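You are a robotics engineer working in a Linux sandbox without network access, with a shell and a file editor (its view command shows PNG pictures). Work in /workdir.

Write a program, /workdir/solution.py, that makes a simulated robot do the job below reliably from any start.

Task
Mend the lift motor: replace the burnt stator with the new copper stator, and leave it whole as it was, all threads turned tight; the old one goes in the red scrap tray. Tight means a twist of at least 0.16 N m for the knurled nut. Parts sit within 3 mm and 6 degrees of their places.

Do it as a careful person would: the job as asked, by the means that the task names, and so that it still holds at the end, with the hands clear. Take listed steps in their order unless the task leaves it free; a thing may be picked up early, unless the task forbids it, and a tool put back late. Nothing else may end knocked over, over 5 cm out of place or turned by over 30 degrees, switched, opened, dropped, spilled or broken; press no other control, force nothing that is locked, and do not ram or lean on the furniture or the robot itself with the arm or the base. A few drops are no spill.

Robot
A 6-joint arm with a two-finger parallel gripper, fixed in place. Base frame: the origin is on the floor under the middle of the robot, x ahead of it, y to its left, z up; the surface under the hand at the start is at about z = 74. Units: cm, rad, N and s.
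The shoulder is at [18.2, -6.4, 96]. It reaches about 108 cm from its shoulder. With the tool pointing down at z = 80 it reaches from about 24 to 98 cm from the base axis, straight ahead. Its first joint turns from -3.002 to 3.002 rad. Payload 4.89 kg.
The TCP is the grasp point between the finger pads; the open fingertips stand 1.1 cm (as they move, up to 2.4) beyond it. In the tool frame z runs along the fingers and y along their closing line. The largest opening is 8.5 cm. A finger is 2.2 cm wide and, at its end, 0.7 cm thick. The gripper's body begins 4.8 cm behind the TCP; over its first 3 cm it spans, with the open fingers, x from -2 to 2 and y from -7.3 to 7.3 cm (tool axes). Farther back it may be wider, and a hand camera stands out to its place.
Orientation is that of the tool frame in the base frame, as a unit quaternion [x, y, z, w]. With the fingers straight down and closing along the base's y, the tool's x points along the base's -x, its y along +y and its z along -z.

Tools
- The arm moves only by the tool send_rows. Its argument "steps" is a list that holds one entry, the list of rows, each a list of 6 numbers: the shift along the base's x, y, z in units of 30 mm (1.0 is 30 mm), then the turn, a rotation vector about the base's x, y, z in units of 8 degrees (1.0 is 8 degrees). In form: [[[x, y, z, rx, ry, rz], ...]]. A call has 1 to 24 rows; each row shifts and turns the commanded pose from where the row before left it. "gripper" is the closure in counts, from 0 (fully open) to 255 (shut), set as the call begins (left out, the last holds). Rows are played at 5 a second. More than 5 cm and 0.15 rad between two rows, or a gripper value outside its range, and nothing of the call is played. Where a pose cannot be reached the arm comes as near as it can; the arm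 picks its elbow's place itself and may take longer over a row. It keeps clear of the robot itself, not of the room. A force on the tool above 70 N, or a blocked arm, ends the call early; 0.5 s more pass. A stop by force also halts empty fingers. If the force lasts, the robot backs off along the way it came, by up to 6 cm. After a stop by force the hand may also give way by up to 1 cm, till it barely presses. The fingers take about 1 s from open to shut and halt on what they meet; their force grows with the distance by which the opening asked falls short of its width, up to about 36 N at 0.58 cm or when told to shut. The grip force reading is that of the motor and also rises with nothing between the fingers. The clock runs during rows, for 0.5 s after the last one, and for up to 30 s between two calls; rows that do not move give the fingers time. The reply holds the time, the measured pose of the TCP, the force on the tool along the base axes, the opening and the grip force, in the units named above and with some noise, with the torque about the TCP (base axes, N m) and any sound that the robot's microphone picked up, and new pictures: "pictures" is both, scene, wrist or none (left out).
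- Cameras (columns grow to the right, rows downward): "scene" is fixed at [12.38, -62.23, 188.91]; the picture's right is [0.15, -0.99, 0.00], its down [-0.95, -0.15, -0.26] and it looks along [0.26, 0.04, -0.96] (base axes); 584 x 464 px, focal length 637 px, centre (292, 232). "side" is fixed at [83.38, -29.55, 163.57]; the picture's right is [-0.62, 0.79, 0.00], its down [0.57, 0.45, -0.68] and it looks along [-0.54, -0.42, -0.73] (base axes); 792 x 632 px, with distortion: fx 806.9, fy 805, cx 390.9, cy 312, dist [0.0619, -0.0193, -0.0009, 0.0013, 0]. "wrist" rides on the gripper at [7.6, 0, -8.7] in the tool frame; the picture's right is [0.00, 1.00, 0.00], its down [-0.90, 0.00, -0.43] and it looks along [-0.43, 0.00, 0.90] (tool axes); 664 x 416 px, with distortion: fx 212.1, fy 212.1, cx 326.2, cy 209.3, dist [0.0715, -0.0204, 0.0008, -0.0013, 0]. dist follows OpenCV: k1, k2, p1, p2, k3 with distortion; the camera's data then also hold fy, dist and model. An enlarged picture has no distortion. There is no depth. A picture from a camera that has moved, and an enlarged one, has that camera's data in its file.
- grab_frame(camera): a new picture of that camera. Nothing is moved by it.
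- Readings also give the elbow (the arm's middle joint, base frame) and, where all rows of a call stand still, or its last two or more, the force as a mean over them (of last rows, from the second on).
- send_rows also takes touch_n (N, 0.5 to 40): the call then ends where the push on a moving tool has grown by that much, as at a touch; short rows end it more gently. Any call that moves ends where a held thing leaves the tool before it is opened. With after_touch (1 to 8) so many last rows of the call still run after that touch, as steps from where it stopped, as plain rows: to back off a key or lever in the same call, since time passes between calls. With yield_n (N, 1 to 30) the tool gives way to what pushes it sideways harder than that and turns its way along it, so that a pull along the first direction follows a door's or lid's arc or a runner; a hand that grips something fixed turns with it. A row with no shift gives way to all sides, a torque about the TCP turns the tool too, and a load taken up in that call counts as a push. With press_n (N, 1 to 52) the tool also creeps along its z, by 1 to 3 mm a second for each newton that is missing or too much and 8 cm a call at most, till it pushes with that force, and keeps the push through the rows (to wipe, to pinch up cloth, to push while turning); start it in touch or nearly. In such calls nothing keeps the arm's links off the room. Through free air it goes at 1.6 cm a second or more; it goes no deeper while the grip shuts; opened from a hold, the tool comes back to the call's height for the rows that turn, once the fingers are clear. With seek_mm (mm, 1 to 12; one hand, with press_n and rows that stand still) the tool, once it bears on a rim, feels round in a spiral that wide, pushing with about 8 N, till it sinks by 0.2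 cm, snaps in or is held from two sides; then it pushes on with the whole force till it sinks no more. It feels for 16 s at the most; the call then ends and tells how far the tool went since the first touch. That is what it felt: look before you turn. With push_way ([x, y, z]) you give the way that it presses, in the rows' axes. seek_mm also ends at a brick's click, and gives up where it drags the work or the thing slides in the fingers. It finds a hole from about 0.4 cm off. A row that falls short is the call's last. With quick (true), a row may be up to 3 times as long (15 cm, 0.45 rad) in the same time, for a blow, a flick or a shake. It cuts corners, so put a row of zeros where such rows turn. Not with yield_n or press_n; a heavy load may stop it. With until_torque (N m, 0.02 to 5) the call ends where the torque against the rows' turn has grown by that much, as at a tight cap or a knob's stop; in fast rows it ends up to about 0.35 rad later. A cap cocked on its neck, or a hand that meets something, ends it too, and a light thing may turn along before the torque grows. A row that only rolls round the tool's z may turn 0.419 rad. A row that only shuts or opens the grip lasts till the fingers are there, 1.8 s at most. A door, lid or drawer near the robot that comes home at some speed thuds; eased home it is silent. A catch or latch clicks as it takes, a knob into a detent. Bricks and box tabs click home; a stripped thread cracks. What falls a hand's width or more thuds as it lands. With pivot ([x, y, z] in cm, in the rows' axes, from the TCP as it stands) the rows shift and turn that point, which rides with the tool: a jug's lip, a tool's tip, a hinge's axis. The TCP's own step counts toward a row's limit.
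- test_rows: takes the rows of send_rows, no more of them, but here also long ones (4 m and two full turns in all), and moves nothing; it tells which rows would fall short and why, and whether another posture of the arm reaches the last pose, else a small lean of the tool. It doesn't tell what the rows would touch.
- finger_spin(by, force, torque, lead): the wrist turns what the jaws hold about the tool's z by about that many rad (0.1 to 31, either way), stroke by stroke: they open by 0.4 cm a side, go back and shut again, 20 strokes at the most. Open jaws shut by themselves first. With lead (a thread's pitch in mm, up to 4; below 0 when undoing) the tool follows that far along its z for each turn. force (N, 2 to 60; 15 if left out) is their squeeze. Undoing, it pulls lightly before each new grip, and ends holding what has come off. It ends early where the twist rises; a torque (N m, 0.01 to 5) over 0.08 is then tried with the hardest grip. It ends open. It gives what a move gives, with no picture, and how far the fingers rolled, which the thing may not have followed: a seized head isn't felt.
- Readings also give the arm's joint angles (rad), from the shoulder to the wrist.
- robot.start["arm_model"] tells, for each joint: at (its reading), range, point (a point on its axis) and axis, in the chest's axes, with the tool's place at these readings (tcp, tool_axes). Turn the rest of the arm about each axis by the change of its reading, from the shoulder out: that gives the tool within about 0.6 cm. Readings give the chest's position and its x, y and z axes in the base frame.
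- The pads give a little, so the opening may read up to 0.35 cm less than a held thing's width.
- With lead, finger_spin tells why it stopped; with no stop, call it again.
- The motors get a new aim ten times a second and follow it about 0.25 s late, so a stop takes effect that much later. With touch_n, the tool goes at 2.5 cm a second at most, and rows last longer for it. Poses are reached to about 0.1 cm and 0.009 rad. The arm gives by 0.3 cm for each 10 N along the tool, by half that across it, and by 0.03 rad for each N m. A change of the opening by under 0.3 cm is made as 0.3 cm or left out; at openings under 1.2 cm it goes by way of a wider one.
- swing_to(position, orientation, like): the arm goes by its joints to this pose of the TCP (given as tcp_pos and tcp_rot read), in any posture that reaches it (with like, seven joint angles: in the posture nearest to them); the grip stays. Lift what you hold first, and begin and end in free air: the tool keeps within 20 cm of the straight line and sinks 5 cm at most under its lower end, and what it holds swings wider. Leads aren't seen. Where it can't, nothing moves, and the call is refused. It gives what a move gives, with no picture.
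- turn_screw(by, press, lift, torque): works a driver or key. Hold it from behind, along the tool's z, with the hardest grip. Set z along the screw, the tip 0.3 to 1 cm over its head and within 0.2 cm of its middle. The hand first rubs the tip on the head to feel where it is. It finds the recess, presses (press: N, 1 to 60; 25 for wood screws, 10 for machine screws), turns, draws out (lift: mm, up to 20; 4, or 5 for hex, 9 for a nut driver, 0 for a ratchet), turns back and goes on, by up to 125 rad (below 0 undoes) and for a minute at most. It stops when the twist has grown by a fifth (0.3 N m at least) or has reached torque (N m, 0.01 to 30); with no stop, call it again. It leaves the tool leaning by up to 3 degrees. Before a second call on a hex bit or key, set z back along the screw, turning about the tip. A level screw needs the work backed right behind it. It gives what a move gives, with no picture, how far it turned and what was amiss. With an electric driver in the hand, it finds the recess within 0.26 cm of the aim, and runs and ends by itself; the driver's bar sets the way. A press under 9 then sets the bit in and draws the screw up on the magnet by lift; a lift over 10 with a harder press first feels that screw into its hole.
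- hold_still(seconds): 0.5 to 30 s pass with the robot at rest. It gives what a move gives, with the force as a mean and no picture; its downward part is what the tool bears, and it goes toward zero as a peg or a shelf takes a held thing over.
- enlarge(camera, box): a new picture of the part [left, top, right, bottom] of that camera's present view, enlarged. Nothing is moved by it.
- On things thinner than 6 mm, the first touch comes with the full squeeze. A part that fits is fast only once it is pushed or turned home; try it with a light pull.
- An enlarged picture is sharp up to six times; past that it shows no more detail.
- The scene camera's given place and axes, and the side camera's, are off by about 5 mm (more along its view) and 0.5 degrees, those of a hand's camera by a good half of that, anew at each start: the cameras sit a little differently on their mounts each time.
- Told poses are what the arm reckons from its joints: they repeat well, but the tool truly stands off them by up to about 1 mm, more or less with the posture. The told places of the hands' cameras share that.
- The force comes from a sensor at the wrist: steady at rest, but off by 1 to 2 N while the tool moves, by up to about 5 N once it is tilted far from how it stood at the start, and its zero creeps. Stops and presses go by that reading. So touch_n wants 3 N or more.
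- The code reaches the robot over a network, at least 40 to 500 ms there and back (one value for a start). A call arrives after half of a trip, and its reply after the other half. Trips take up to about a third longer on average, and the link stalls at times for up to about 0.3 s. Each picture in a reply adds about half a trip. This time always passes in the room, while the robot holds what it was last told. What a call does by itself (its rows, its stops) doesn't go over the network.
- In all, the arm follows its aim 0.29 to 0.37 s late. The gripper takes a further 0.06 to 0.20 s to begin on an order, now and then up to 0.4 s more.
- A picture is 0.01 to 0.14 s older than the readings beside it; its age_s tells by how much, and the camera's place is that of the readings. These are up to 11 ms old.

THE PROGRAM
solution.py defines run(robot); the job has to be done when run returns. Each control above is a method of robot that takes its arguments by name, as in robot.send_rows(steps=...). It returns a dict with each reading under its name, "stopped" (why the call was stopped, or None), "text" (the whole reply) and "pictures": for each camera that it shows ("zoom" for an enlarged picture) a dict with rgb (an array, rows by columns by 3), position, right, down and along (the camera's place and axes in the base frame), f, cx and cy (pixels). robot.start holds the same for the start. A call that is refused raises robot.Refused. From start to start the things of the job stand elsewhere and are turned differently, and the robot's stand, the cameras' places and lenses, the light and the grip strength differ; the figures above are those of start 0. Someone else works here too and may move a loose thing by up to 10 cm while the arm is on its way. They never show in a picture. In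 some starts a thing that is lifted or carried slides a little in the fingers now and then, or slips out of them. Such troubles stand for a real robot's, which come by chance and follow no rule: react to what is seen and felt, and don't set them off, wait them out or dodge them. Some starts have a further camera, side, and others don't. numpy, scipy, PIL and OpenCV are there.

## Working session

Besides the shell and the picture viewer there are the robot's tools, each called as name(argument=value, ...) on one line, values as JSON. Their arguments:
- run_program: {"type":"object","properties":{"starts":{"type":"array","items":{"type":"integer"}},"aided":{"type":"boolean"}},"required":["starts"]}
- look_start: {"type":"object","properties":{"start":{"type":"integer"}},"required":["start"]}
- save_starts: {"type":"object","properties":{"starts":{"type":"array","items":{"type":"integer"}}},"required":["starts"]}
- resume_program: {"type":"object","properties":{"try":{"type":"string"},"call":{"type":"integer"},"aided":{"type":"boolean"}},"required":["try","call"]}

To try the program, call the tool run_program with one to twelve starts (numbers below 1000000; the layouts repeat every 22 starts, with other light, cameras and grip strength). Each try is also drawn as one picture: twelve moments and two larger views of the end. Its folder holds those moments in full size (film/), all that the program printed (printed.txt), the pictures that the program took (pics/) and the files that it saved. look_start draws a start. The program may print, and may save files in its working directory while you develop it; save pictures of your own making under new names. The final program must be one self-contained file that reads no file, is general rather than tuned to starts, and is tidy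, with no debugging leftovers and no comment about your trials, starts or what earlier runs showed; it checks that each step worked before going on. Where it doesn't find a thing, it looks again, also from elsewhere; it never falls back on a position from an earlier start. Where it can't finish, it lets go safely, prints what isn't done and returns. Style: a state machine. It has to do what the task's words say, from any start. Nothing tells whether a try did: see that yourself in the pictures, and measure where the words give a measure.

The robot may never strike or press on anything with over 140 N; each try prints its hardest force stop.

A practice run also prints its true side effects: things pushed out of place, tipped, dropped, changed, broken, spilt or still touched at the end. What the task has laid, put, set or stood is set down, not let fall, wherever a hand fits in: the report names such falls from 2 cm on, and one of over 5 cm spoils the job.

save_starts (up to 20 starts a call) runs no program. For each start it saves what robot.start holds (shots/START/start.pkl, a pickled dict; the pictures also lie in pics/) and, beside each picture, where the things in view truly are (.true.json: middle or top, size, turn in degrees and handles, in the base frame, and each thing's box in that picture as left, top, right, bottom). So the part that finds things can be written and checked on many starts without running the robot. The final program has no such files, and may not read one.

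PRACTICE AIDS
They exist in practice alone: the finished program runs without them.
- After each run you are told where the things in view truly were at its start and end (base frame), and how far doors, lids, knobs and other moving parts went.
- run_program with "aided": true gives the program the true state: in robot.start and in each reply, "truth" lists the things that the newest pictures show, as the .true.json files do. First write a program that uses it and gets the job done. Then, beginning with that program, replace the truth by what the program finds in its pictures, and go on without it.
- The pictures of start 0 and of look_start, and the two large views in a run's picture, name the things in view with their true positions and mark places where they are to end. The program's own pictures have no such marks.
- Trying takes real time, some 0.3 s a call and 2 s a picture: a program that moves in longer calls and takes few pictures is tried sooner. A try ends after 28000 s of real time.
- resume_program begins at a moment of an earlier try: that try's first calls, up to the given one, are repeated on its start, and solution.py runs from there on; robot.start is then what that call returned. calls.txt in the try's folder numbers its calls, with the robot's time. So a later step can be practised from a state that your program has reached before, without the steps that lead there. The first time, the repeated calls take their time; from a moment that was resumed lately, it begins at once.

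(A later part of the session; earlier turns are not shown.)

```bash
cd /workdir && wc -l src/*.py && cat mk.sh && cat src/head.py src/parts.py src/view.py src/fit.py
```

```text
   80 src/aided.py
  189 src/arm.py
   65 src/arm0.py
   70 src/bench.py
  156 src/close.py
   50 src/debug.py
   55 src/exp1.py
   28 src/fault.py
   94 src/fit.py
   53 src/head.py
  615 src/job.py
   64 src/parts.py
   19 src/probe.py
  147 src/scene.py
   53 src/view.py
 1738 total
#!/bin/bash
cd /workdir && python3 build.py head parts view fit scene close arm bench job "$@" && python3 -c "import solution"
"""Mends the lift motor: takes it apart, scraps the burnt stator, and rebuilds it with the copper one.

Lengths are in cm, angles in rad, places in the base frame. The hand's attitude is a yaw (the
direction away from its camera) and a lean about the closing line (positive: camera side up).
"""
import math
from collections import Counter, namedtuple
from copy import copy
from enum import Enum, auto
from itertools import chain, product

import cv2
import numpy as np
from scipy.ndimage import gaussian_filter1d
from scipy.optimize import least_squares, minimize
from scipy.spatial.transform import Rotation as Rot

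TURN = 2 * math.pi
UP = np.array([0.0, 0.0, 1.0])
DOWN = Rot.from_quat([0, 1, 0, 0])


class Slipped(Exception):
    """The held part has left the fingers."""


class Blocked(Exception):
    """A move was stopped by something in its way, or is out of reach."""


class GiveUp(Exception):
    """The job cannot be finished."""


def wrap(angle, period=TURN):
    return (angle + period / 2) % period - period / 2


def heading(angle):
    return np.array([math.cos(angle), math.sin(angle), 0.0])


def at(place, z):
    return np.array([place[0], place[1], z], float)


def unit(vector):
    return vector / np.linalg.norm(vector)


def apart(a, b):
    """Level distance."""
    return math.hypot(a[0] - b[0], a[1] - b[1])
# An edge on a part's top face: outward across it, the colour `mix` rises (or with `either`, changes) by `step`.
Ring = namedtuple("Ring", "radius mix step x y either", defaults=(0.0, 0.0, False))
# Marks that repeat `count` times round the axis, between two radii.
Pattern = namedtuple("Pattern", "count radii mix")
# Where a part is: the middle of its top face, the way that face looks, the turn of its pattern.
Pose = namedtuple("Pose", "face axis spin")


def lies_flat(pose):
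    return pose.axis[2] > math.cos(0.1)


def tilt_towards(axis, yaw):
    """The angle from the upright by which an axis leans along a heading."""
    return math.atan2(axis @ heading(yaw), axis[2])


class Part:
    """A part of the motor. `profile` holds its cylinders (bottom, top, radius), the gripped one
    first; `seat` is the height of its foot over the table in the whole motor, `hold` that of the
    fingertips over its foot. At least the share `share` of it shows in its `colour`; a look-alike
    gives itself away by `unlike`: a colour, how far round the middle of the top, and a share."""

    def __init__(self, name, profile, seat, hold, colour, share, rings, pattern=None, period=None, unlike=None):
        self.name, self.profile, self.seat, self.hold = name, profile, seat, hold
        self.colour, self.share, self.unlike = colour, share, unlike
        self.rings, self.pattern = rings, pattern
        self.period = TURN / pattern.count if pattern else period
        self.two_tops = len(profile) == 1
        bottom, self.face, self.radius = profile[0]
        self.thickness = self.face - bottom
        self.opening = min(2 * self.radius + 2.0, 8.5)

    def middle(self, pose):
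        """The middle of the gripped cylinder."""
        return pose.face - pose.axis * self.thickness / 2

    def depth(self, axis):
        """How far the lowest point lies below the middle of the top face."""
        return max((self.face - z) * axis[2] + radius * math.hypot(axis[0], axis[1])
                   for bottom, top, radius in self.profile for z in (bottom, top))


NUT = Part("knurled nut", [(0.8, 2.2, 1.5), (0.0, 0.8, 0.8)], 9.6, 0.65, "gold", 0.4,
           [Ring(0.525, (1, 0, -1), 0.3), Ring(1.46, (-1, 0, 1), 0.15)], unlike=("gold", 0.25, 0.3))
PROPELLER = Part("propeller", [(0.0, 1.4, 1.2)], 8.2, 0.15, "pale", 0.35,
                 [Ring(1.195, (-1, -1, -1), 0.05, either=True), Ring(0.515, (1, 1, 1), 0.1)], period=TURN / 2)
BELL = Part("bell", [(0.0, 2.8, 2.85), (2.8, 3.4, 1.1)], 4.8, 0.8, "red", 0.08,
            [Ring(2.835, (-1, 1, 0), 0.3)]
            + [Ring(0.44, (1, -1, 0), 0.3, *(1.95 * heading(k * TURN / 8)[:2])) for k in range(8)],
            Pattern(8, (1.7, 2.2), (-1, 1, 0)))
BURNT = Part("burnt stator", [(0.0, 2.0, 2.3)], 4.6, 0.4, "dark", 0.3,
             [Ring(1.19, (-1, 0, 0), 0.2)], Pattern(12, (1.55, 2.0), (1, 0, -1)), unlike=("copper", 1.6, 0.06))
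COPPER = Part("copper stator", [(0.0, 2.0, 2.3)], 4.6, 0.4, "copper", 0.06,
              [Ring(1.197, (0, 0, -1), 0.2)], Pattern(12, (1.55, 2.0), (1, 0, -1)))

TABLE = 74.0                    # nominal; gauged by touch before anything is moved
NUT_TOP, SHAFT_TOP = 11.8, 11.4  # heights over the table
# The mount and the shaft as balls: height, radius.
COLUMN = [(1.8, 2.8), (4.0, 1.6), (6.0, 1.3), (8.0, 0.8), (9.5, 0.8), (11.0, 0.8)]
TRAY_FLOOR, TRAY_RIM, TRAY_INSIDE = 0.4, 2.5, 5.0
CARRY, LOOKOUT = 16.5, 30.0     # heights of the TCP over the table
LEAN_UP, LEAN_DOWN = math.radians(55), math.radians(-35)  # the most that keeps the hand off the table
PITCH, TIGHT = 1.25, 0.28       # the thread in mm; the nut's twist in N m, well over the 0.16 asked
class View:
    """A picture with its camera; `fix` corrects what is told of it: shift, turn (camera axes), focal length."""

    def __init__(self, picture, fix=None, rows=None):
        self.picture = picture
        self.rgb = np.ascontiguousarray(picture["rgb"][:rows])
        told = Rot.from_matrix([picture["right"], picture["down"], picture["along"]]).as_matrix()
        fix = np.zeros(7) if fix is None else fix
        self.origin = np.asarray(picture["position"], float) + fix[:3] @ told
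        self.axes = Rot.from_rotvec(fix[3:6]).as_matrix() @ told
        self.focal = np.array([picture["f"], picture.get("fy", picture["f"])], float) * (1 + fix[6])
        self.centre = np.array([picture["cx"], picture["cy"]], float) - 0.5
        self.dist = picture.get("dist")

    def turned(self, pivot, turn):
        """The same picture, had the whole room been turned about a pivot."""
        other = copy(self)
        other.origin, other.axes = pivot + turn.apply(self.origin - pivot), turn.apply(self.axes)
        return other

    def project(self, points):
        """Pixels of base-frame points; far outside the picture for points it cannot show."""
        d = (np.asarray(points, float) - self.origin) @ self.axes.T
        xy = d[..., :2] / np.maximum(d[..., 2:], 1e-3)
        if self.dist is not None:
            k1, k2, p1, p2, k3 = self.dist
            x, y = xy[..., 0], xy[..., 1]
            r2 = np.minimum(x * x + y * y, 3.2)
            gain = 1 + r2 * (k1 + r2 * (k2 + r2 * k3))
            xy = np.stack([x * gain + 2 * p1 * x * y + p2 * (r2 + 2 * x * x),
                           y * gain + 2 * p2 * x * y + p1 * (r2 + 2 * y * y)], -1)
        return np.clip(xy * self.focal + self.centre, -9999, 9999)

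    def sample(self, pixels, blur=0.0):
        """Colours at a 2-D array of pixels, and which of them lie inside the picture."""
        image = self.rgb.astype(np.float32)
        if blur > 0.3:
            image = cv2.GaussianBlur(image, (0, 0), blur)
        pixels = pixels.astype(np.float32)
        inside = ((pixels >= 0) & (pixels <= np.array(image.shape[1::-1]) - 1)).all(-1)
        return cv2.remap(image, pixels, None, cv2.INTER_LINEAR, borderMode=cv2.BORDER_REPLICATE), inside

    def scale(self, point):
        """Pixels per cm at a point."""
        return self.focal[0] / max((np.asarray(point) - self.origin) @ self.axes[2], 1e-3)

    def plan(self, middle, half, cell):
        """The level plane through `middle` as seen from straight above: rows along y, columns along x."""
        n = round(half / cell)
        steps = np.arange(-n, n + 1) * cell
        x, y = np.meshgrid(middle[0] + steps, middle[1] + steps)
        pixels = self.project(np.dstack([x, y, np.full_like(x, middle[2])]))
        return self.sample(pixels, 0.4 * cell * self.scale(middle))
def tone(rgb, mix):
    """A mix of the logarithms of red, green and blue: unchanged by the strength of the light."""
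    return np.log(np.maximum(rgb, 0) + 6.0) @ np.asarray(mix, np.float32)


def ring_points(ring, count):
    """Points of a ring in its part's axes, and the outward directions at them."""
    angle = (np.arange(count) + 0.5) * TURN / count
    out = np.stack([np.cos(angle), np.sin(angle), np.zeros(count)], 1)
    return np.array([ring.x, ring.y, 0.0]) + ring.radius * out, out


def rough_centre(view, rings, guess, radius):
    """Where, within `radius` of the guess and at its height, the rings round the axis show best."""
    cell, total = 0.04, 0.0
    rings = [ring for ring in rings if ring.x == ring.y == 0]
    margin = round(max(ring.radius for ring in rings) / cell) + 4
    image, inside = view.plan(guess, round(radius / cell + margin) * cell, cell)
    for ring in rings:
        level = cv2.GaussianBlur(tone(image, ring.mix), (0, 0), 1.2)
        gy, gx = np.gradient(level)
        weight = inside / (np.hypot(gx, gy) + ring.step / 8)
        y, x = np.mgrid[-margin:margin + 1, -margin:margin + 1] * cell
        r = np.hypot(x, y) + 1e-9
        band = np.exp(-0.5 * ((r - ring.radius) / (1.2 * cell)) ** 2)
        band /= band.sum()
        total = total + sum(cv2.filter2D((g * weight).astype(np.float32), -1, band * axis / r)
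                            for g, axis in ((gx, x), (gy, y)))
    total = total[margin:-margin, margin:-margin]
    row, column = np.unravel_index(np.argmax(total), total.shape)
    return np.add(guess, [(column - len(total) // 2) * cell, (row - len(total) // 2) * cell, 0])


def find_edges(view, ring, centre, turn, span):
    """Rays to the edge of a ring, sought within `span` of where it should be; weak edges left out."""
    points, out = ring_points(ring, int(np.clip(ring.radius * 100, 40, 140)))
    along = np.cross([0, 0, 1], out)
    steps = np.linspace(-span - 0.04, span + 0.04, 2 * round((span + 0.04) / 0.008) + 1)
    lines = points[:, None] + steps[None, :, None] * out[:, None]
    profile, seen = 0.0, True
    for side in (-0.02, 0.0, 0.02):
        rgb, inside = view.sample(view.project(centre + (lines + side * along[:, None]) @ turn.T))
        profile, seen = profile + rgb / 3, seen & inside.all(1)
    level = gaussian_filter1d(tone(profile, ring.mix), 1.5, axis=1)
    rise = level[:, 8:] - level[:, :-8]
    slope = np.gradient(gaussian_filter1d(profile @ np.asarray(ring.mix), 2.0, axis=1), axis=1)[:, 4:-4]
    if ring.either:
        rise, slope = np.abs(rise), np.abs(slope)
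    best = np.argmax(rise * np.exp(-0.5 * (steps[4:-4] / (1.2 * span)) ** 2), 1)
    near = np.abs(np.arange(rise.shape[1]) - best[:, None]) <= 4
    weight = np.maximum(slope, 0) ** 3 * near + 1e-9 * near
    where = weight @ steps[4:-4] / weight.sum(1)
    strong = seen & (rise[np.arange(len(best)), best] > ring.step)
    rays = centre + (points + where[:, None] * out) @ turn.T - view.origin
    return rays[strong], len(points)


def fit_rings(view, rings, centre, spin=0.0, free=False):
    """Fits a part's rings to the picture: its place at a known height, or with `free` its
    height and tilt too. Gives the centre, the direction of the axis and the share of edges met."""
    def pose(v):
        return centre + v[:3], (Rot.from_rotvec([v[3], v[4], 0]) * Rot.from_rotvec([0, 0, spin])).as_matrix()

    def misses(v):
        middle, turn = pose(v)
        eye = (view.origin - middle) @ turn
        parts = []
        for ring, rays in zip(rings, edges):
            rays = rays @ turn
            hits = eye + rays * (-eye[2] / rays[:, 2:])
            parts.append(np.hypot(hits[:, 0] - ring.x, hits[:, 1] - ring.y) - ring.radius)
        return np.concatenate(parts)

    values = np.zeros(5)
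    for span, loose in ((0.16, False), (0.10, free), (0.06, free), (0.04, free)):
        edges, counts = zip(*(find_edges(view, ring, *pose(values), span) for ring in rings))
        if sum(map(len, edges)) < 12:
            return centre, UP, 0.0
        n = 5 if loose else 2
        values[:n] = least_squares(lambda v: np.r_[misses(np.r_[v, values[n:]]), 0.02 * v], values[:n],
                                   loss="cauchy", f_scale=span / 4).x
        if abs(values[2]) > 3.0 or math.hypot(*values[3:]) > 0.6:
            return centre, UP, 0.0
    middle, turn = pose(values)
    return middle, turn[:, 2], np.sum(np.abs(misses(values)) < 0.035) / sum(counts)


def pattern_spin(view, centre, pattern):
    """The direction of one of the marks of a pattern."""
    angle = np.arange(240) * TURN / 240
    radii = np.linspace(*pattern.radii, 8)[:, None]
    points = np.add(centre, np.dstack([radii * np.cos(angle), radii * np.sin(angle), np.zeros((8, 240))]))
    level = tone(view.sample(view.project(points), 1.0)[0], pattern.mix).mean(0)
    return np.angle(np.mean(level * np.exp(1j * pattern.count * angle))) / pattern.count
```

```bash
cd /workdir && cat src/scene.py src/close.py
```

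```text
def tint(rgb):
    """Redness and blueness against green."""
    return tone(rgb, (1, -1, 0)), tone(rgb, (0, -1, 1))


def table_colour(view):
    """Tint and brightness of the table's mat: the commonest greenish colour of a wide picture."""
    rgb = cv2.GaussianBlur(view.rgb.astype(np.float32), (0, 0), 1.5).reshape(-1, 3)
    red, blue = tint(rgb)
    bright = rgb[:, 1] > 35
    counts, reds, blues = np.histogram2d(red[bright], blue[bright], [np.arange(-0.3, 0.12, 0.01), np.arange(-0.6, 0.1, 0.01)])
    i, j = np.unravel_index(np.argmax(cv2.GaussianBlur(counts, (0, 0), 2)), counts.shape)
    alike = (np.abs(red - reds[i]) < 0.04) & (np.abs(blue - blues[j]) < 0.08)
    return reds[i] + 0.005, blues[j] + 0.005, np.median(rgb[alike, 1]) if alike.any() else 100.0


def colour_masks(rgb, table):
    """Sorts pixels by their colour against the table's."""
    red, blue = tint(rgb)
    red, blue, light = red - table[0], blue - table[1], rgb.max(-1) / table[2]
    hue, vivid = np.degrees(np.arctan2(blue, red)), np.hypot(red, blue) > 0.45
    mat = (red > -0.09) & (red < 0.06) & (np.abs(blue) < 0.17) & (light > 0.22)
    return {"table": mat,
            "pale": (red >= 0.06) & (red < 0.24) & (blue > -0.1) & (blue < 0.2) & (light > 0.5),
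            "dark": ~mat & ~vivid & (red > 0.0) & (light <= 0.5),
            "blue": (red < 0.0) & (blue > 0.22),
            "gold": vivid & (hue > -88) & (hue < -55),
            "copper": vivid & (hue >= -52) & (hue < -14),
            "red": vivid & (hue >= -8) & (hue < 25)}


def mean_within(values, cell, shape, reach, angle=0.0):
    """For each cell of a grid, the mean of the values within a shape laid on it at an angle."""
    steps = np.arange(-math.ceil(reach / cell), math.ceil(reach / cell) + 1) * cell
    x, y = np.meshgrid(steps, steps)
    kernel = shape(x * math.cos(angle) + y * math.sin(angle), y * math.cos(angle) - x * math.sin(angle))
    return cv2.filter2D(values.astype(np.float32), -1, kernel / kernel.sum(), borderType=cv2.BORDER_CONSTANT)


class Patch:
    """A level square of the room as one picture shows it, sorted by colour."""

    def __init__(self, view, table, middle, half, cell):
        rgb, self.seen = view.plan(middle, half, cell)
        self.middle, self.cell = np.asarray(middle, float), cell
        self.masks = {name: mask & self.seen for name, mask in colour_masks(rgb, table).items()}

    def __getitem__(self, name):
        return self.masks[name]

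    def place(self, row, column):
        n = len(self.seen) // 2
        return self.middle + [(column - n) * self.cell, (row - n) * self.cell, 0]

    def share(self, mask, shape, reach, angle=0.0):
        return mean_within(mask, self.cell, shape, reach, angle)

    def peaks(self, score, least, spacing):
        """Places of the highest scores above `least`, the best first."""
        score, found = score.astype(np.float32), []
        while score.max() > least and len(found) < 8:
            row, column = np.unravel_index(np.argmax(cv2.GaussianBlur(score, (0, 0), 1.0)), score.shape)
            found.append(self.place(row, column))
            cv2.circle(score, (int(column), int(row)), round(spacing / self.cell), 0.0, -1)
        return found


def band(inner, outer):
    return lambda u, v: (np.hypot(u, v) >= inner) & (np.hypot(u, v) <= outer)


def box(length, width):
    return lambda u, v: (np.abs(u) <= length) & (np.abs(v) <= width)


def frame(inner, outer):
    return lambda u, v: outer(u, v) & ~inner(u, v)


def whole_patch(view, table, z, cell):
    """All of the level z that a wide picture shows well."""
    middle = view.origin + view.axes[2] * (z - view.origin[2]) / min(view.axes[2, 2], -0.5)
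    return Patch(view, table, middle, min(1.6 * (view.origin[2] - z), 75.0), cell)


def find_motor(view, table, level):
    """The top of the nut: gold, over a blue plate that has table round it (printed ones have not)."""
    patch = whole_patch(view, table, level + 0.8, 0.5)
    plate = patch.share(patch["blue"], band(0, 7), 7)
    around = patch.share(patch["table"], band(8, 12), 12)
    for place in patch.peaks(plate * (around > 0.3), 0.15, 12):
        top = Patch(view, table, at(place, level + NUT_TOP - 0.3), 9, 0.2)
        for nut in top.peaks(top.share(top["gold"], band(0, 1.5), 1.5), 0.3, 20):
            return at(nut, level + NUT_TOP)
    return None


def find_tray(view, table, level):
    """The middle of the red tray and the direction of a side, or None."""
    patch = whole_patch(view, table, level + 0.7 * TRAY_RIM, 0.4)
    inside, best = patch["red"].astype(np.float32) - patch["table"], (0.4, None)
    on_table = patch.share(patch["table"], band(8, 11), 11) > 0.2
    for angle in np.arange(15) * TURN / 60:
        score = on_table * (patch.share(inside, box(5.5, 5.5), 8, angle)
                            - 0.5 * patch.share(patch["red"], frame(box(5.5, 5.5), box(7.5, 7.5)), 11, angle))
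        if score.max() > best[0]:
            best = score.max(), (patch.peaks(score, 0.0, 999)[0], angle)
    return best[1]


def ground(masks, part):
    """What a part may lie on and be told from: the table, the plate, the tray."""
    return masks["table"] | masks["blue"] | (masks["red"] & (part is not BELL))


def find_loose(view, table, level, part, balls, by_colour):
    """Places where something of the part's size lies on free ground, other than the known `balls`;
    `by_colour`, only those that show the part's colour."""
    patch = whole_patch(view, table, level + 1.4, 0.3)
    below = ground(patch.masks, part)
    if part is PROPELLER:
        score = np.max([patch.share(patch["pale"], box(12.5, 1.2), 13, angle)
                        * patch.share(below, frame(box(13, 2), box(15, 4)), 16, angle)
                        for angle in np.arange(30) * TURN / 60], 0)
        return patch.peaks(score, 0.25 if by_colour else 0.15, 14)
    inner, outer = 0.85 * part.radius, part.radius + 3
    body = patch.share(patch.seen & ~below, band(0, inner), inner)
    own = patch.share(patch[part.colour], band(0, inner), inner)
    around = patch.share(below, band(outer - 2, outer), outer)
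    paper = patch.share(patch["pale"], band(outer - 2, outer), outer)
    on_table = patch.share(patch["table"], band(outer, 12), 12) > 0.15
    coloured = (around > 0.45) & (paper < 0.3) & (own > 0.1 * part.share)
    likely = on_table & (body > 0.3) & (coloured if by_colour else around > 0.8)
    places = patch.peaks(likely * body * around * (0.4 + 0.6 * np.minimum(own / part.share, 1)), 0.12, 2 * outer - 4)
    return [place for place in places if np.all(
        np.linalg.norm(np.cross(balls[:, :3] - view.origin, unit(place - view.origin)), axis=1) > balls[:, 3] + 0.2)]


def blade_spin(view, table, face):
    """The direction of the propeller's blades, or None where no blade shows."""
    angle = np.arange(720) * TURN / 720
    radii = np.linspace(6.0, 10.5, 12)[:, None]
    points = face + np.dstack([radii * np.cos(angle), radii * np.sin(angle), np.full((12, 720), -0.7)])
    rgb, inside = view.sample(view.project(points), 0.8)
    pale = (colour_masks(rgb, table)["pale"] & inside).mean(0)
    ridge = gaussian_filter1d(pale, 12, mode="wrap") - gaussian_filter1d(pale, 36, mode="wrap")
    return angle[np.argmax(ridge)] if ridge.max() > 0.15 else None
def sight(view, table, part, guess, radius, free=False):
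    """The pose of an upright part near `guess`, at that height unless `free`, and how well it fits."""
    face = rough_centre(view, part.rings, guess, radius)
    spin = pattern_spin(view, face, part.pattern) if part.pattern else 0.0
    face, axis, quality = fit_rings(view, part.rings, face, spin, free)
    if Patch(view, table, face, 0.7 * part.radius, 0.04)[part.colour].mean() < part.share:
        quality = 0.0
    if part.unlike:
        colour, half, share = part.unlike
        quality *= Patch(view, table, face, half, 0.04)[colour].mean() < share
    return Pose(face, axis, pattern_spin(view, face, part.pattern) if part.pattern else 0.0), quality


def solve_lens(pictures, top):
    """The wrist camera's error and the place of the nut, from pictures of its top at a known height."""
    def misses(v):
        errors = [(View(picture, v[:7]).project(np.r_[v[7:], top[2]]) - pixel) / scale
                  for picture, pixel, scale in marks]
        return np.r_[np.concatenate(errors) / 0.01, v[:3] / 0.3, v[3:6] / 0.006, v[6] / 0.01]

    values = np.r_[np.zeros(7), top[:2]]
    for _ in range(3):
        marks, top = [], np.r_[values[7:], top[2]]
        for picture in pictures:
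            view = View(picture, values[:7])
            centre, _, quality = fit_rings(view, NUT.rings[:1], rough_centre(view, NUT.rings, top, 1.5))
            if quality > 0.6:
                marks.append((picture, view.project(centre), view.scale(top)))
        if len(marks) < 5:
            return None
        result = least_squares(misses, values, loss="soft_l1", f_scale=3.0)
        values = result.x
    if np.sqrt(np.mean(result.fun[:-7] ** 2)) > 5:
        return None
    return values[:7], np.r_[values[7:], top[2]]


def crossing(rays):
    """The point nearest to rays given as (origin, point on it), and its largest distance from one."""
    across = []
    for origin, point in rays:
        way = unit(point - origin)
        across.append(np.eye(3) - np.outer(way, way))
    middle = np.linalg.lstsq(sum(across), sum(a @ ray[0] for a, ray in zip(across, rays)), rcond=None)[0]
    return middle, max(np.linalg.norm(a @ (middle - ray[0])) for a, ray in zip(across, rays))


def sight_across(views, table, part, guess):
    """The pose of a roughly upright part where two or more views show it at one place, or None."""
    fits = [(view.origin, *sight(view, table, part, guess, 3.0, free=True)) for view in views]
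    fits = [(origin, pose) for origin, pose, quality in fits if quality > 0.6]
    if len(fits) < 2:
        return None
    face, miss = crossing([(origin, pose.face) for origin, pose in fits])
    return Pose(face, unit(sum(pose.axis for _, pose in fits)), fits[0][1].spin) if miss < 0.15 else None


def rate(view, table, part, balls):
    """The view with its pixels rated: 1 for the part's own colour, less for greys that it may have,
    0 for greys within the `balls` of other things, below 0 for all else."""
    masks = colour_masks(cv2.GaussianBlur(view.rgb.astype(np.float32), (0, 0), 1.0), table)
    grey, other = masks["dark"] | masks["pale"], np.zeros(view.rgb.shape[:2], np.uint8)
    for *middle, radius in balls:
        cv2.circle(other, view.project(middle).astype(int).tolist(), round(min(radius * view.scale(middle), 999)), 1, -1)
    rated = copy(view)
    rated.rgb = np.select([grey & (other > 0), masks[part.colour], ground(masks, part), grey & (part is not NUT)],
                          [0.0, 1.0, -1.0, 0.6], -0.3).astype(np.float32)
    return rated


def sweep(rated, part, guess, heights):
    """The place near `guess`, at any of the heights, where the rated views agree best on the part's bulk."""
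    best, radius, cell = (-np.inf, guess), part.radius, 0.2
    for z in heights:
        plans = [view.plan(at(guess, z), 6 + radius, cell) for view in rated]
        total = sum((rating + 1) * seen for rating, seen in plans)
        score = (mean_within(total, cell, band(0, 0.85 * radius), radius)
                 - 0.5 * mean_within(total, cell, band(radius + 0.8, radius + 2), radius + 2))
        if score.max() > best[0]:
            row, column = np.array(np.unravel_index(np.argmax(score), score.shape)) - len(score) // 2
            best = score.max(), at(guess, z) + [column * cell, row * cell, 0]
    return best[1]


def fit_outline(rated, level, part, guess):
    """The pose of a round part that lies any way round near `guess`, from its outline in rated views."""
    shrink = 3
    maps = [cv2.resize(view.rgb, None, fx=1 / shrink, fy=1 / shrink, interpolation=cv2.INTER_AREA) for view in rated]
    circle = np.array([heading(k * TURN / 20) for k in range(20)])
    bodies = [np.vstack([radius * circle + UP * (z - part.face) for z in (bottom, top)])
              for bottom, top, radius in part.profile]

    def placed(v):
        turn = Rot.from_rotvec([v[3], v[4], 0])
        axis = turn.apply(UP)
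        face = guess + v[:3] + axis * part.thickness / 2
        face[2] = max(face[2], level + part.depth(axis))
        return Pose(face, axis, 0.0), turn

    def covered(v):
        (pose, turn), values = placed(v), []
        for view, picture in zip(rated, maps):
            outline = np.zeros(picture.shape, np.uint8)
            for body in bodies:
                pixels = (view.project(pose.face + turn.apply(body)) + 0.5) / shrink - 0.5
                cv2.fillConvexPoly(outline, cv2.convexHull((pixels * 16).astype(np.int32)), 1, shift=4)
            values.append(picture[outline > 0])
        return np.concatenate(values)

    results = []
    for tilt in [(0, 0), (math.pi, 0)] + [math.pi / 2 * heading(k * TURN / 8)[:2] for k in range(8)]:
        simplex = np.r_[0, 0, 0, tilt] + np.vstack([np.zeros(5), 0.4 * np.eye(5)])
        results.append(minimize(lambda v: -covered(v).sum(), simplex[0], method="Nelder-Mead",
                                options={"initial_simplex": simplex, "xatol": 0.02, "fatol": 5, "maxfev": 250}))
    best = min(results, key=lambda result: result.fun).x
    values = covered(best)
    if len(values) == 0 or values.mean() < 0.15 or np.mean(values > 0.8) < 0.5 * part.share:
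        return None
    return placed(best)[0]


def which_way_up(views, table, level, part, outline):
    """An outline hardly tells top from bottom: the upper end is the top if it shows the top's rings."""
    if abs(outline.axis[2]) < 0.5:
        return outline
    middle, axis = part.middle(outline), outline.axis * np.sign(outline.axis[2])
    turn = Rot.align_vectors([UP], [axis])[0]
    pose = sight_across([view.turned(middle, turn) for view in views], table, part, middle + UP * part.thickness / 2)
    if pose is not None:
        return Pose(middle + turn.inv().apply(pose.face - middle), turn.inv().apply(pose.axis), pose.spin)
    axis = axis if part.two_tops else -axis
    face = middle + axis * part.thickness / 2
    return Pose(at(face, max(face[2], level + part.depth(axis))), axis, 0.0)


def round_pose(views, table, level, part, guess, heights, balls):
    """The pose of a round part that lies any way round near `guess`, or None."""
    rated = [rate(view, table, part, balls) for view in views]
    middle = sweep(rated, part, guess, heights)
    for rise in (0.0, -0.8, 0.8):
        pose = sight_across(views, table, part, middle + UP * (part.thickness / 2 + rise))
        if pose is not None:
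            return pose
    outline = fit_outline(rated, level, part, middle)
    return outline and which_way_up(views, table, level, part, outline)


def propeller_pose(views, wides, table, guess, heights):
    """The pose of the propeller near `guess`, from close views of its hub and wide ones of its blades."""
    for z in heights:
        pose = sight_across(views, table, PROPELLER, at(guess, z + 0.4))
        for wide in wides if pose else []:
            spin = blade_spin(wide, table, pose.face)
            if spin is not None:
                return pose._replace(spin=spin)
    return None
```

```bash
cd /workdir && cat src/arm.py src/bench.py
```

```text
def attitude(yaw, lean=0.0):
    return Rot.from_euler("ZY", [yaw, lean]) * DOWN


def can_stand(lean):
    """Whether the hand can set a part down at this lean among other things."""
    return -0.35 < lean < LEAN_UP + 0.05


def finger_length(width):
    """How far the fingertips stand beyond the TCP at an opening."""
    return math.sqrt(5.75 ** 2 - (width / 2 - 0.55) ** 2) - 3.3


class Arm:
    """Moves to absolute poses by relative rows, works the fingers and takes the wrist's pictures."""

    OFFSET, WRIST, TOOL = 13.4, 10.0, 24.2  # link lengths
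    FOLDED, STRETCHED = 25.0, 80.5          # limits of the distance from shoulder to wrist
    SWING, ROLL = 1.85, 2.95                # limits of the first joint (the robot's body) and the last

    def __init__(self, robot):
        self.robot, self.state = robot, robot.start
        self.shoulder = np.add(robot.start["chest position"], robot.start["arm_model"]["point"][0])
        self.lens = np.zeros(7)
        self.holding = False
        self.rebase()

    @property
    def position(self):
        return np.array(self.state["tcp_pos"], float)

    @property
    def rotation(self):
        return Rot.from_quat(self.state["tcp_rot"])

    def rebase(self):
        """Takes the measured pose as the commanded one."""
        self.aim, self.aim_rotation, self.arrivals = self.position, self.rotation, 1
        joints, axes = self.state["joint angles"], self.rotation.as_matrix()
        rough = joints[0] - joints[-1]
        self.yaw = rough + wrap(math.atan2(-axes[0, 1], axes[1, 1]) - rough)
        self.lean = math.asin(-axes[:, 2] @ heading(self.yaw))

    def call(self, name, **arguments):
        try:
            reply = getattr(self.robot, name)(**arguments)
        except self.robot.Refused as refusal:
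            raise Blocked(refusal) from None
        if "tcp_pos" in reply:
            self.state = reply
        return reply

    def posture(self, position, yaw=0.0, lean=0.0):
        """The stretch of the arm at a pose, and the angles of its first and last joints."""
        axes = attitude(yaw, lean).as_matrix()
        wrist = np.asarray(position) - self.TOOL * axes[:, 2] - self.shoulder
        first = math.atan2(wrist[1], wrist[0]) - math.asin(min(self.OFFSET / np.hypot(*wrist[:2]), 1))
        across = heading(first + TURN / 4)
        link = unit(np.cross(across, axes[:, 2]))
        stretch = np.linalg.norm(wrist + self.WRIST * link - self.OFFSET * across)
        return stretch, first, math.atan2(np.cross(link, axes[:, 0]) @ axes[:, 2], link @ axes[:, 0])

    def outward(self, position):
        """The yaw at which the hand's camera is on the robot's side of the fingers."""
        return self.posture(position)[1]

    def reaches(self, position, yaw=None, lean=0.0):
        stretch, first, last = self.posture(position, self.outward(position) if yaw is None else yaw, lean)
        return self.FOLDED < stretch < self.STRETCHED and abs(first) < self.SWING and abs(last) < self.ROLL

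    def within_reach(self, position, yaw=0.0, lean=0.0):
        """The position, or the nearest one on the line to the shoulder that the arm is long enough for."""
        inward = at(self.shoulder - position, 0) / apart(self.shoulder, position)
        for shift in sorted(np.arange(-30, 60, 0.25), key=abs):
            if self.FOLDED < self.posture(position + shift * inward, yaw, lean)[0] < self.STRETCHED:
                return position + shift * inward
        raise Blocked("out of reach")

    def nearest_yaw(self, position, yaw, period, wish):
        """Of the yaws a period apart, the reachable one nearest to `wish`."""
        yaws = [yaw + k * period for k in range(round(TURN / period))]
        return min(yaws, key=lambda y: abs(wrap(y - wish)) + TURN * (abs(wrap(y - self.outward(position))) > 2.8))

    def rows_to(self, position, yaw, lean, step):
        """Rows along the straight way to a pose, bent inward where the arm is too short for it."""
        shift, swing = position - self.aim, np.array([yaw - self.yaw, lean - self.lean])
        count = max(1, math.ceil(math.hypot(np.linalg.norm(shift) / step, np.linalg.norm(swing) / 0.13)))
        rows, place, turn = [], self.aim, self.aim_rotation
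        for i in range(1, count + 1):
            angles = [self.yaw, self.lean] + swing * i / count
            next_place = position if i == count else self.within_reach(self.aim + shift * i / count, *angles)
            next_turn = attitude(*angles)
            rows.append(np.r_[(next_place - place) / 3, (next_turn * turn.inv()).as_rotvec(degrees=True) / 8].tolist())
            place, turn = next_place, next_turn
        return rows

    def move(self, position=None, yaw=None, lean=None, step=None, touch=None, width=None):
        """A straight move, `step` cm a row. With `touch` (N) it tells whether a touch ended it."""
        position = self.aim if position is None else np.asarray(position, float)
        lean = self.lean if lean is None else lean
        if yaw is None:
            yaw = self.yaw
        else:
            first = self.posture(position, yaw, lean)[1]
            yaw = first + wrap(yaw - first)
        rows = self.rows_to(position, yaw, lean, step or (1.8 if self.holding else 3.5))
        options = {} if touch is None else {"touch_n": touch}
        if width is not None:
            options["gripper"] = self.closure(width)
        for i in range(0, len(rows), 24):
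            reply = self.call("send_rows", steps=[rows[i:i + 24]], **options)
            short = "out of reach" in reply["text"]
            if reply["stopped"] or short:
                self.rebase()
                self.check_hold()
                if short or touch is None:
                    raise Blocked(reply["stopped"] or "out of reach")
                return True
        # The commanded pose is not told: each arrival refines the estimate of it.
        self.arrivals += 1
        weight, turn = max(1 / self.arrivals, 0.15), attitude(yaw, lean)
        self.aim = position + weight * (self.position - position)
        self.aim_rotation = Rot.from_rotvec(weight * (self.rotation * turn.inv()).as_rotvec()) * turn
        self.yaw, self.lean = yaw, lean
        self.check_hold()
        return False

    def rise_to(self, z):
        """Straight up to at least this height, or up and inward where the reach ends."""
        if self.aim[2] < z - 0.2:
            self.move(self.within_reach(at(self.aim, z), self.yaw, self.lean), step=1.2 if self.holding else 2.5)

    def swing_forward(self):
        """Turns the arm round its shoulder till it is clear of the robot's own body."""
        while abs(first := self.posture(self.aim, self.yaw, self.lean)[1]) > self.SWING:
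            self.move(self.shoulder + Rot.from_rotvec(-0.15 * np.sign(first) * UP).apply(self.aim - self.shoulder))

    @staticmethod
    def closure(width):
        return int(np.clip(round(255 * (1 - width / 8.5)), 0, 255))

    def grip(self):
        """Shuts the fingers and gives the width of what they hold."""
        self.call("send_rows", steps=[[[0] * 6] * 4], gripper=255)
        self.holding = self.state["width"] > 0.8
        return self.state["width"]

    def release(self, width):
        self.holding = False
        self.call("send_rows", steps=[[[0] * 6] * 3], gripper=self.closure(width))

    def spin(self, direction, torque):
        """Screws the nut between the fingers on (+1) or off (-1) until that stops, and tells why."""
        for _ in range(5):
            reply = self.call("finger_spin", by=31 * direction, force=25, torque=torque, lead=PITCH * direction)
            if reply["stopped"]:
                break
        self.rebase()
        return reply["stopped"] or ""

    def feel_for_hole(self):
        """Presses lightly and feels round till the held part sinks onto the shaft."""
        self.call("send_rows", steps=[[[0] * 6] * 3], press_n=8, seek_mm=4)
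        self.rebase()
        self.check_hold()

    def check_hold(self):
        if self.holding and (self.state["width"] < 0.8 or "left the tool" in (self.state["stopped"] or "")):
            self.holding = False
            raise Slipped()

    def frame(self, camera="wrist"):
        picture = self.call("grab_frame", camera=camera)["pictures"][camera]
        return self.wide(picture) if camera == "wrist" else View(picture)

    def wide(self, picture):
        """A whole wrist picture, without the rows that the hand fills."""
        return View(picture, self.lens, rows=228)

    def zoom(self, point, factor):
        """An enlarged wrist picture round a point."""
        x, y, z = self.rotation.inv().apply(point - self.position) - [7.6, 0, -8.7]
        depth = max(0.9035 * z - 0.4285 * x, 1.0)
        pixel = np.array([326, 209]) + 212 * np.array([y, -0.9035 * x - 0.4285 * z]) / depth
        half = np.array([332, 208]) / factor
        pixel = np.clip(pixel, half, np.array([664, 416]) - half)
        box = np.r_[pixel - half, pixel + half].round().astype(int).tolist()
        return View(self.call("enlarge", camera="wrist", box=box)["pictures"]["zoom"], self.lens)
class Bench:
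    """What is known of the table round the motor: free ground, the tray, and room for the hand."""

    HALF, CELL = 55.0, 0.5
    # The hand as boxes in the tool frame (middle, half sizes): fingers, links, body, camera.
    HAND = np.array([[[0, 0, 0.2], [1.2, 4.0, 2.2]], [[0, 0, -5], [2.0, 7.3, 3.0]],
                     [[0, 0, -17], [4.3, 4.3, 9.0]], [[6.9, 0, -8.7], [2.9, 2.5, 2.2]]])

    def __init__(self, arm, table, top, blades):
        self.arm, self.table = arm, table
        self.level = top[2] - NUT_TOP
        self.axis = at(top, self.level)
        self.facing = arm.nearest_yaw(top, blades, TURN / 2, arm.outward(top))
        self.front = heading(self.facing + TURN / 4)
        self.front *= np.sign(self.front @ (arm.shoulder - top))
        self.free = np.zeros((2 * round(self.HALF / self.CELL) + 1,) * 2, bool)
        steps = np.linspace(-self.HALF, self.HALF, len(self.free))
        self.cells = self.axis + np.dstack([*np.meshgrid(steps, steps), np.zeros(self.free.shape)])
        self.tray = None

    def note(self, view):
        """Takes in a wide wrist picture made with empty fingers."""
        patch = Patch(view, self.table, self.axis, self.HALF, self.CELL)
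        near = np.linalg.norm(self.cells - view.origin, axis=2) < 1.6 * (view.origin[2] - self.level)
        free = cv2.morphologyEx(patch["table"].astype(np.uint8), cv2.MORPH_CLOSE, np.ones((2, 2), np.uint8))
        self.free = np.where(patch.seen & near, free > 0, self.free)

    def take(self, place, radius):
        self.free &= np.linalg.norm(self.cells - at(place, self.level), axis=2) > radius

    def in_tray(self, place, margin=0.0):
        if self.tray is None:
            return False
        middle, angle = self.tray
        offset = at(place - middle, 0)
        return max(abs(offset @ heading(angle)), abs(offset @ heading(angle + TURN / 4))) < TRAY_INSIDE - margin

    def spots(self, room, ahead, blades=None):
        """Free places at least `ahead` in front of the motor, the nearest with `room` round them
        first; with the direction `blades`, that room lies round a propeller's length."""
        clear = cv2.distanceTransform(self.free.astype(np.uint8), cv2.DIST_L2, 5) * self.CELL
        if blades is not None:
            line = np.zeros((45, 45), np.uint8)
            cv2.line(line, *(tuple(int(v) for v in np.round(22 + s * heading(blades)[:2])) for s in (-22, 22)), 1)
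            clear = cv2.erode(clear, line)
        offset = self.cells - self.axis
        cost = np.linalg.norm(offset, axis=2) + 8 * np.maximum(room - clear, 0)
        usable = (offset @ self.front >= ahead) & (clear > 0.6 * room)
        for place in self.cells[usable][np.argsort(cost[usable])]:
            if self.arm.reaches(place + UP * (CARRY + 4)):
                yield place
        raise GiveUp("no free place on the table")

    def taken(self, middle, yaw, xs, ys):
        """The share of a pair of strips, either side of the hand's middle plane, that is not free ground."""
        x, y = np.meshgrid(np.arange(*xs, 0.5), np.r_[np.arange(*ys, 0.4), -np.arange(*ys, 0.4)])
        points = middle - self.axis + x[..., None] * heading(yaw) + y[..., None] * heading(yaw + TURN / 4)
        index = np.clip(np.round((points + self.HALF) / self.CELL).astype(int), 0, len(self.free) - 1)
        return 1 - self.free[index[..., 1], index[..., 0]].mean()

    def crowding(self, goal, yaw, lean, middle, radius, balls):
        """How badly the hand at a grasp, and on its way there, comes over things or into the `balls`."""
        back = math.tan(lean)
        cost = (10 * self.taken(middle, yaw, (-1.6, 1.7 + 2 * back), (radius + 0.9, radius + 3.1))
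                + 2 * self.taken(middle, yaw, (-2.5 + 5 * back, 2.6 + 5 * back), (radius + 3.1, 9))
                + self.taken(middle, yaw, (-10 + 18 * back, -4 + 18 * back), (0, 3)))
        local = attitude(yaw, lean).inv().apply(balls[:, :3] - goal)
        gaps = [np.linalg.norm(np.maximum(np.abs(local + UP * rise - centre) - half, 0), axis=1) - balls[:, 3]
                for rise in (0, 4, 8) for centre, half in self.HAND]
        return cost + 3 * max(1.0 - np.min(gaps), 0)
```

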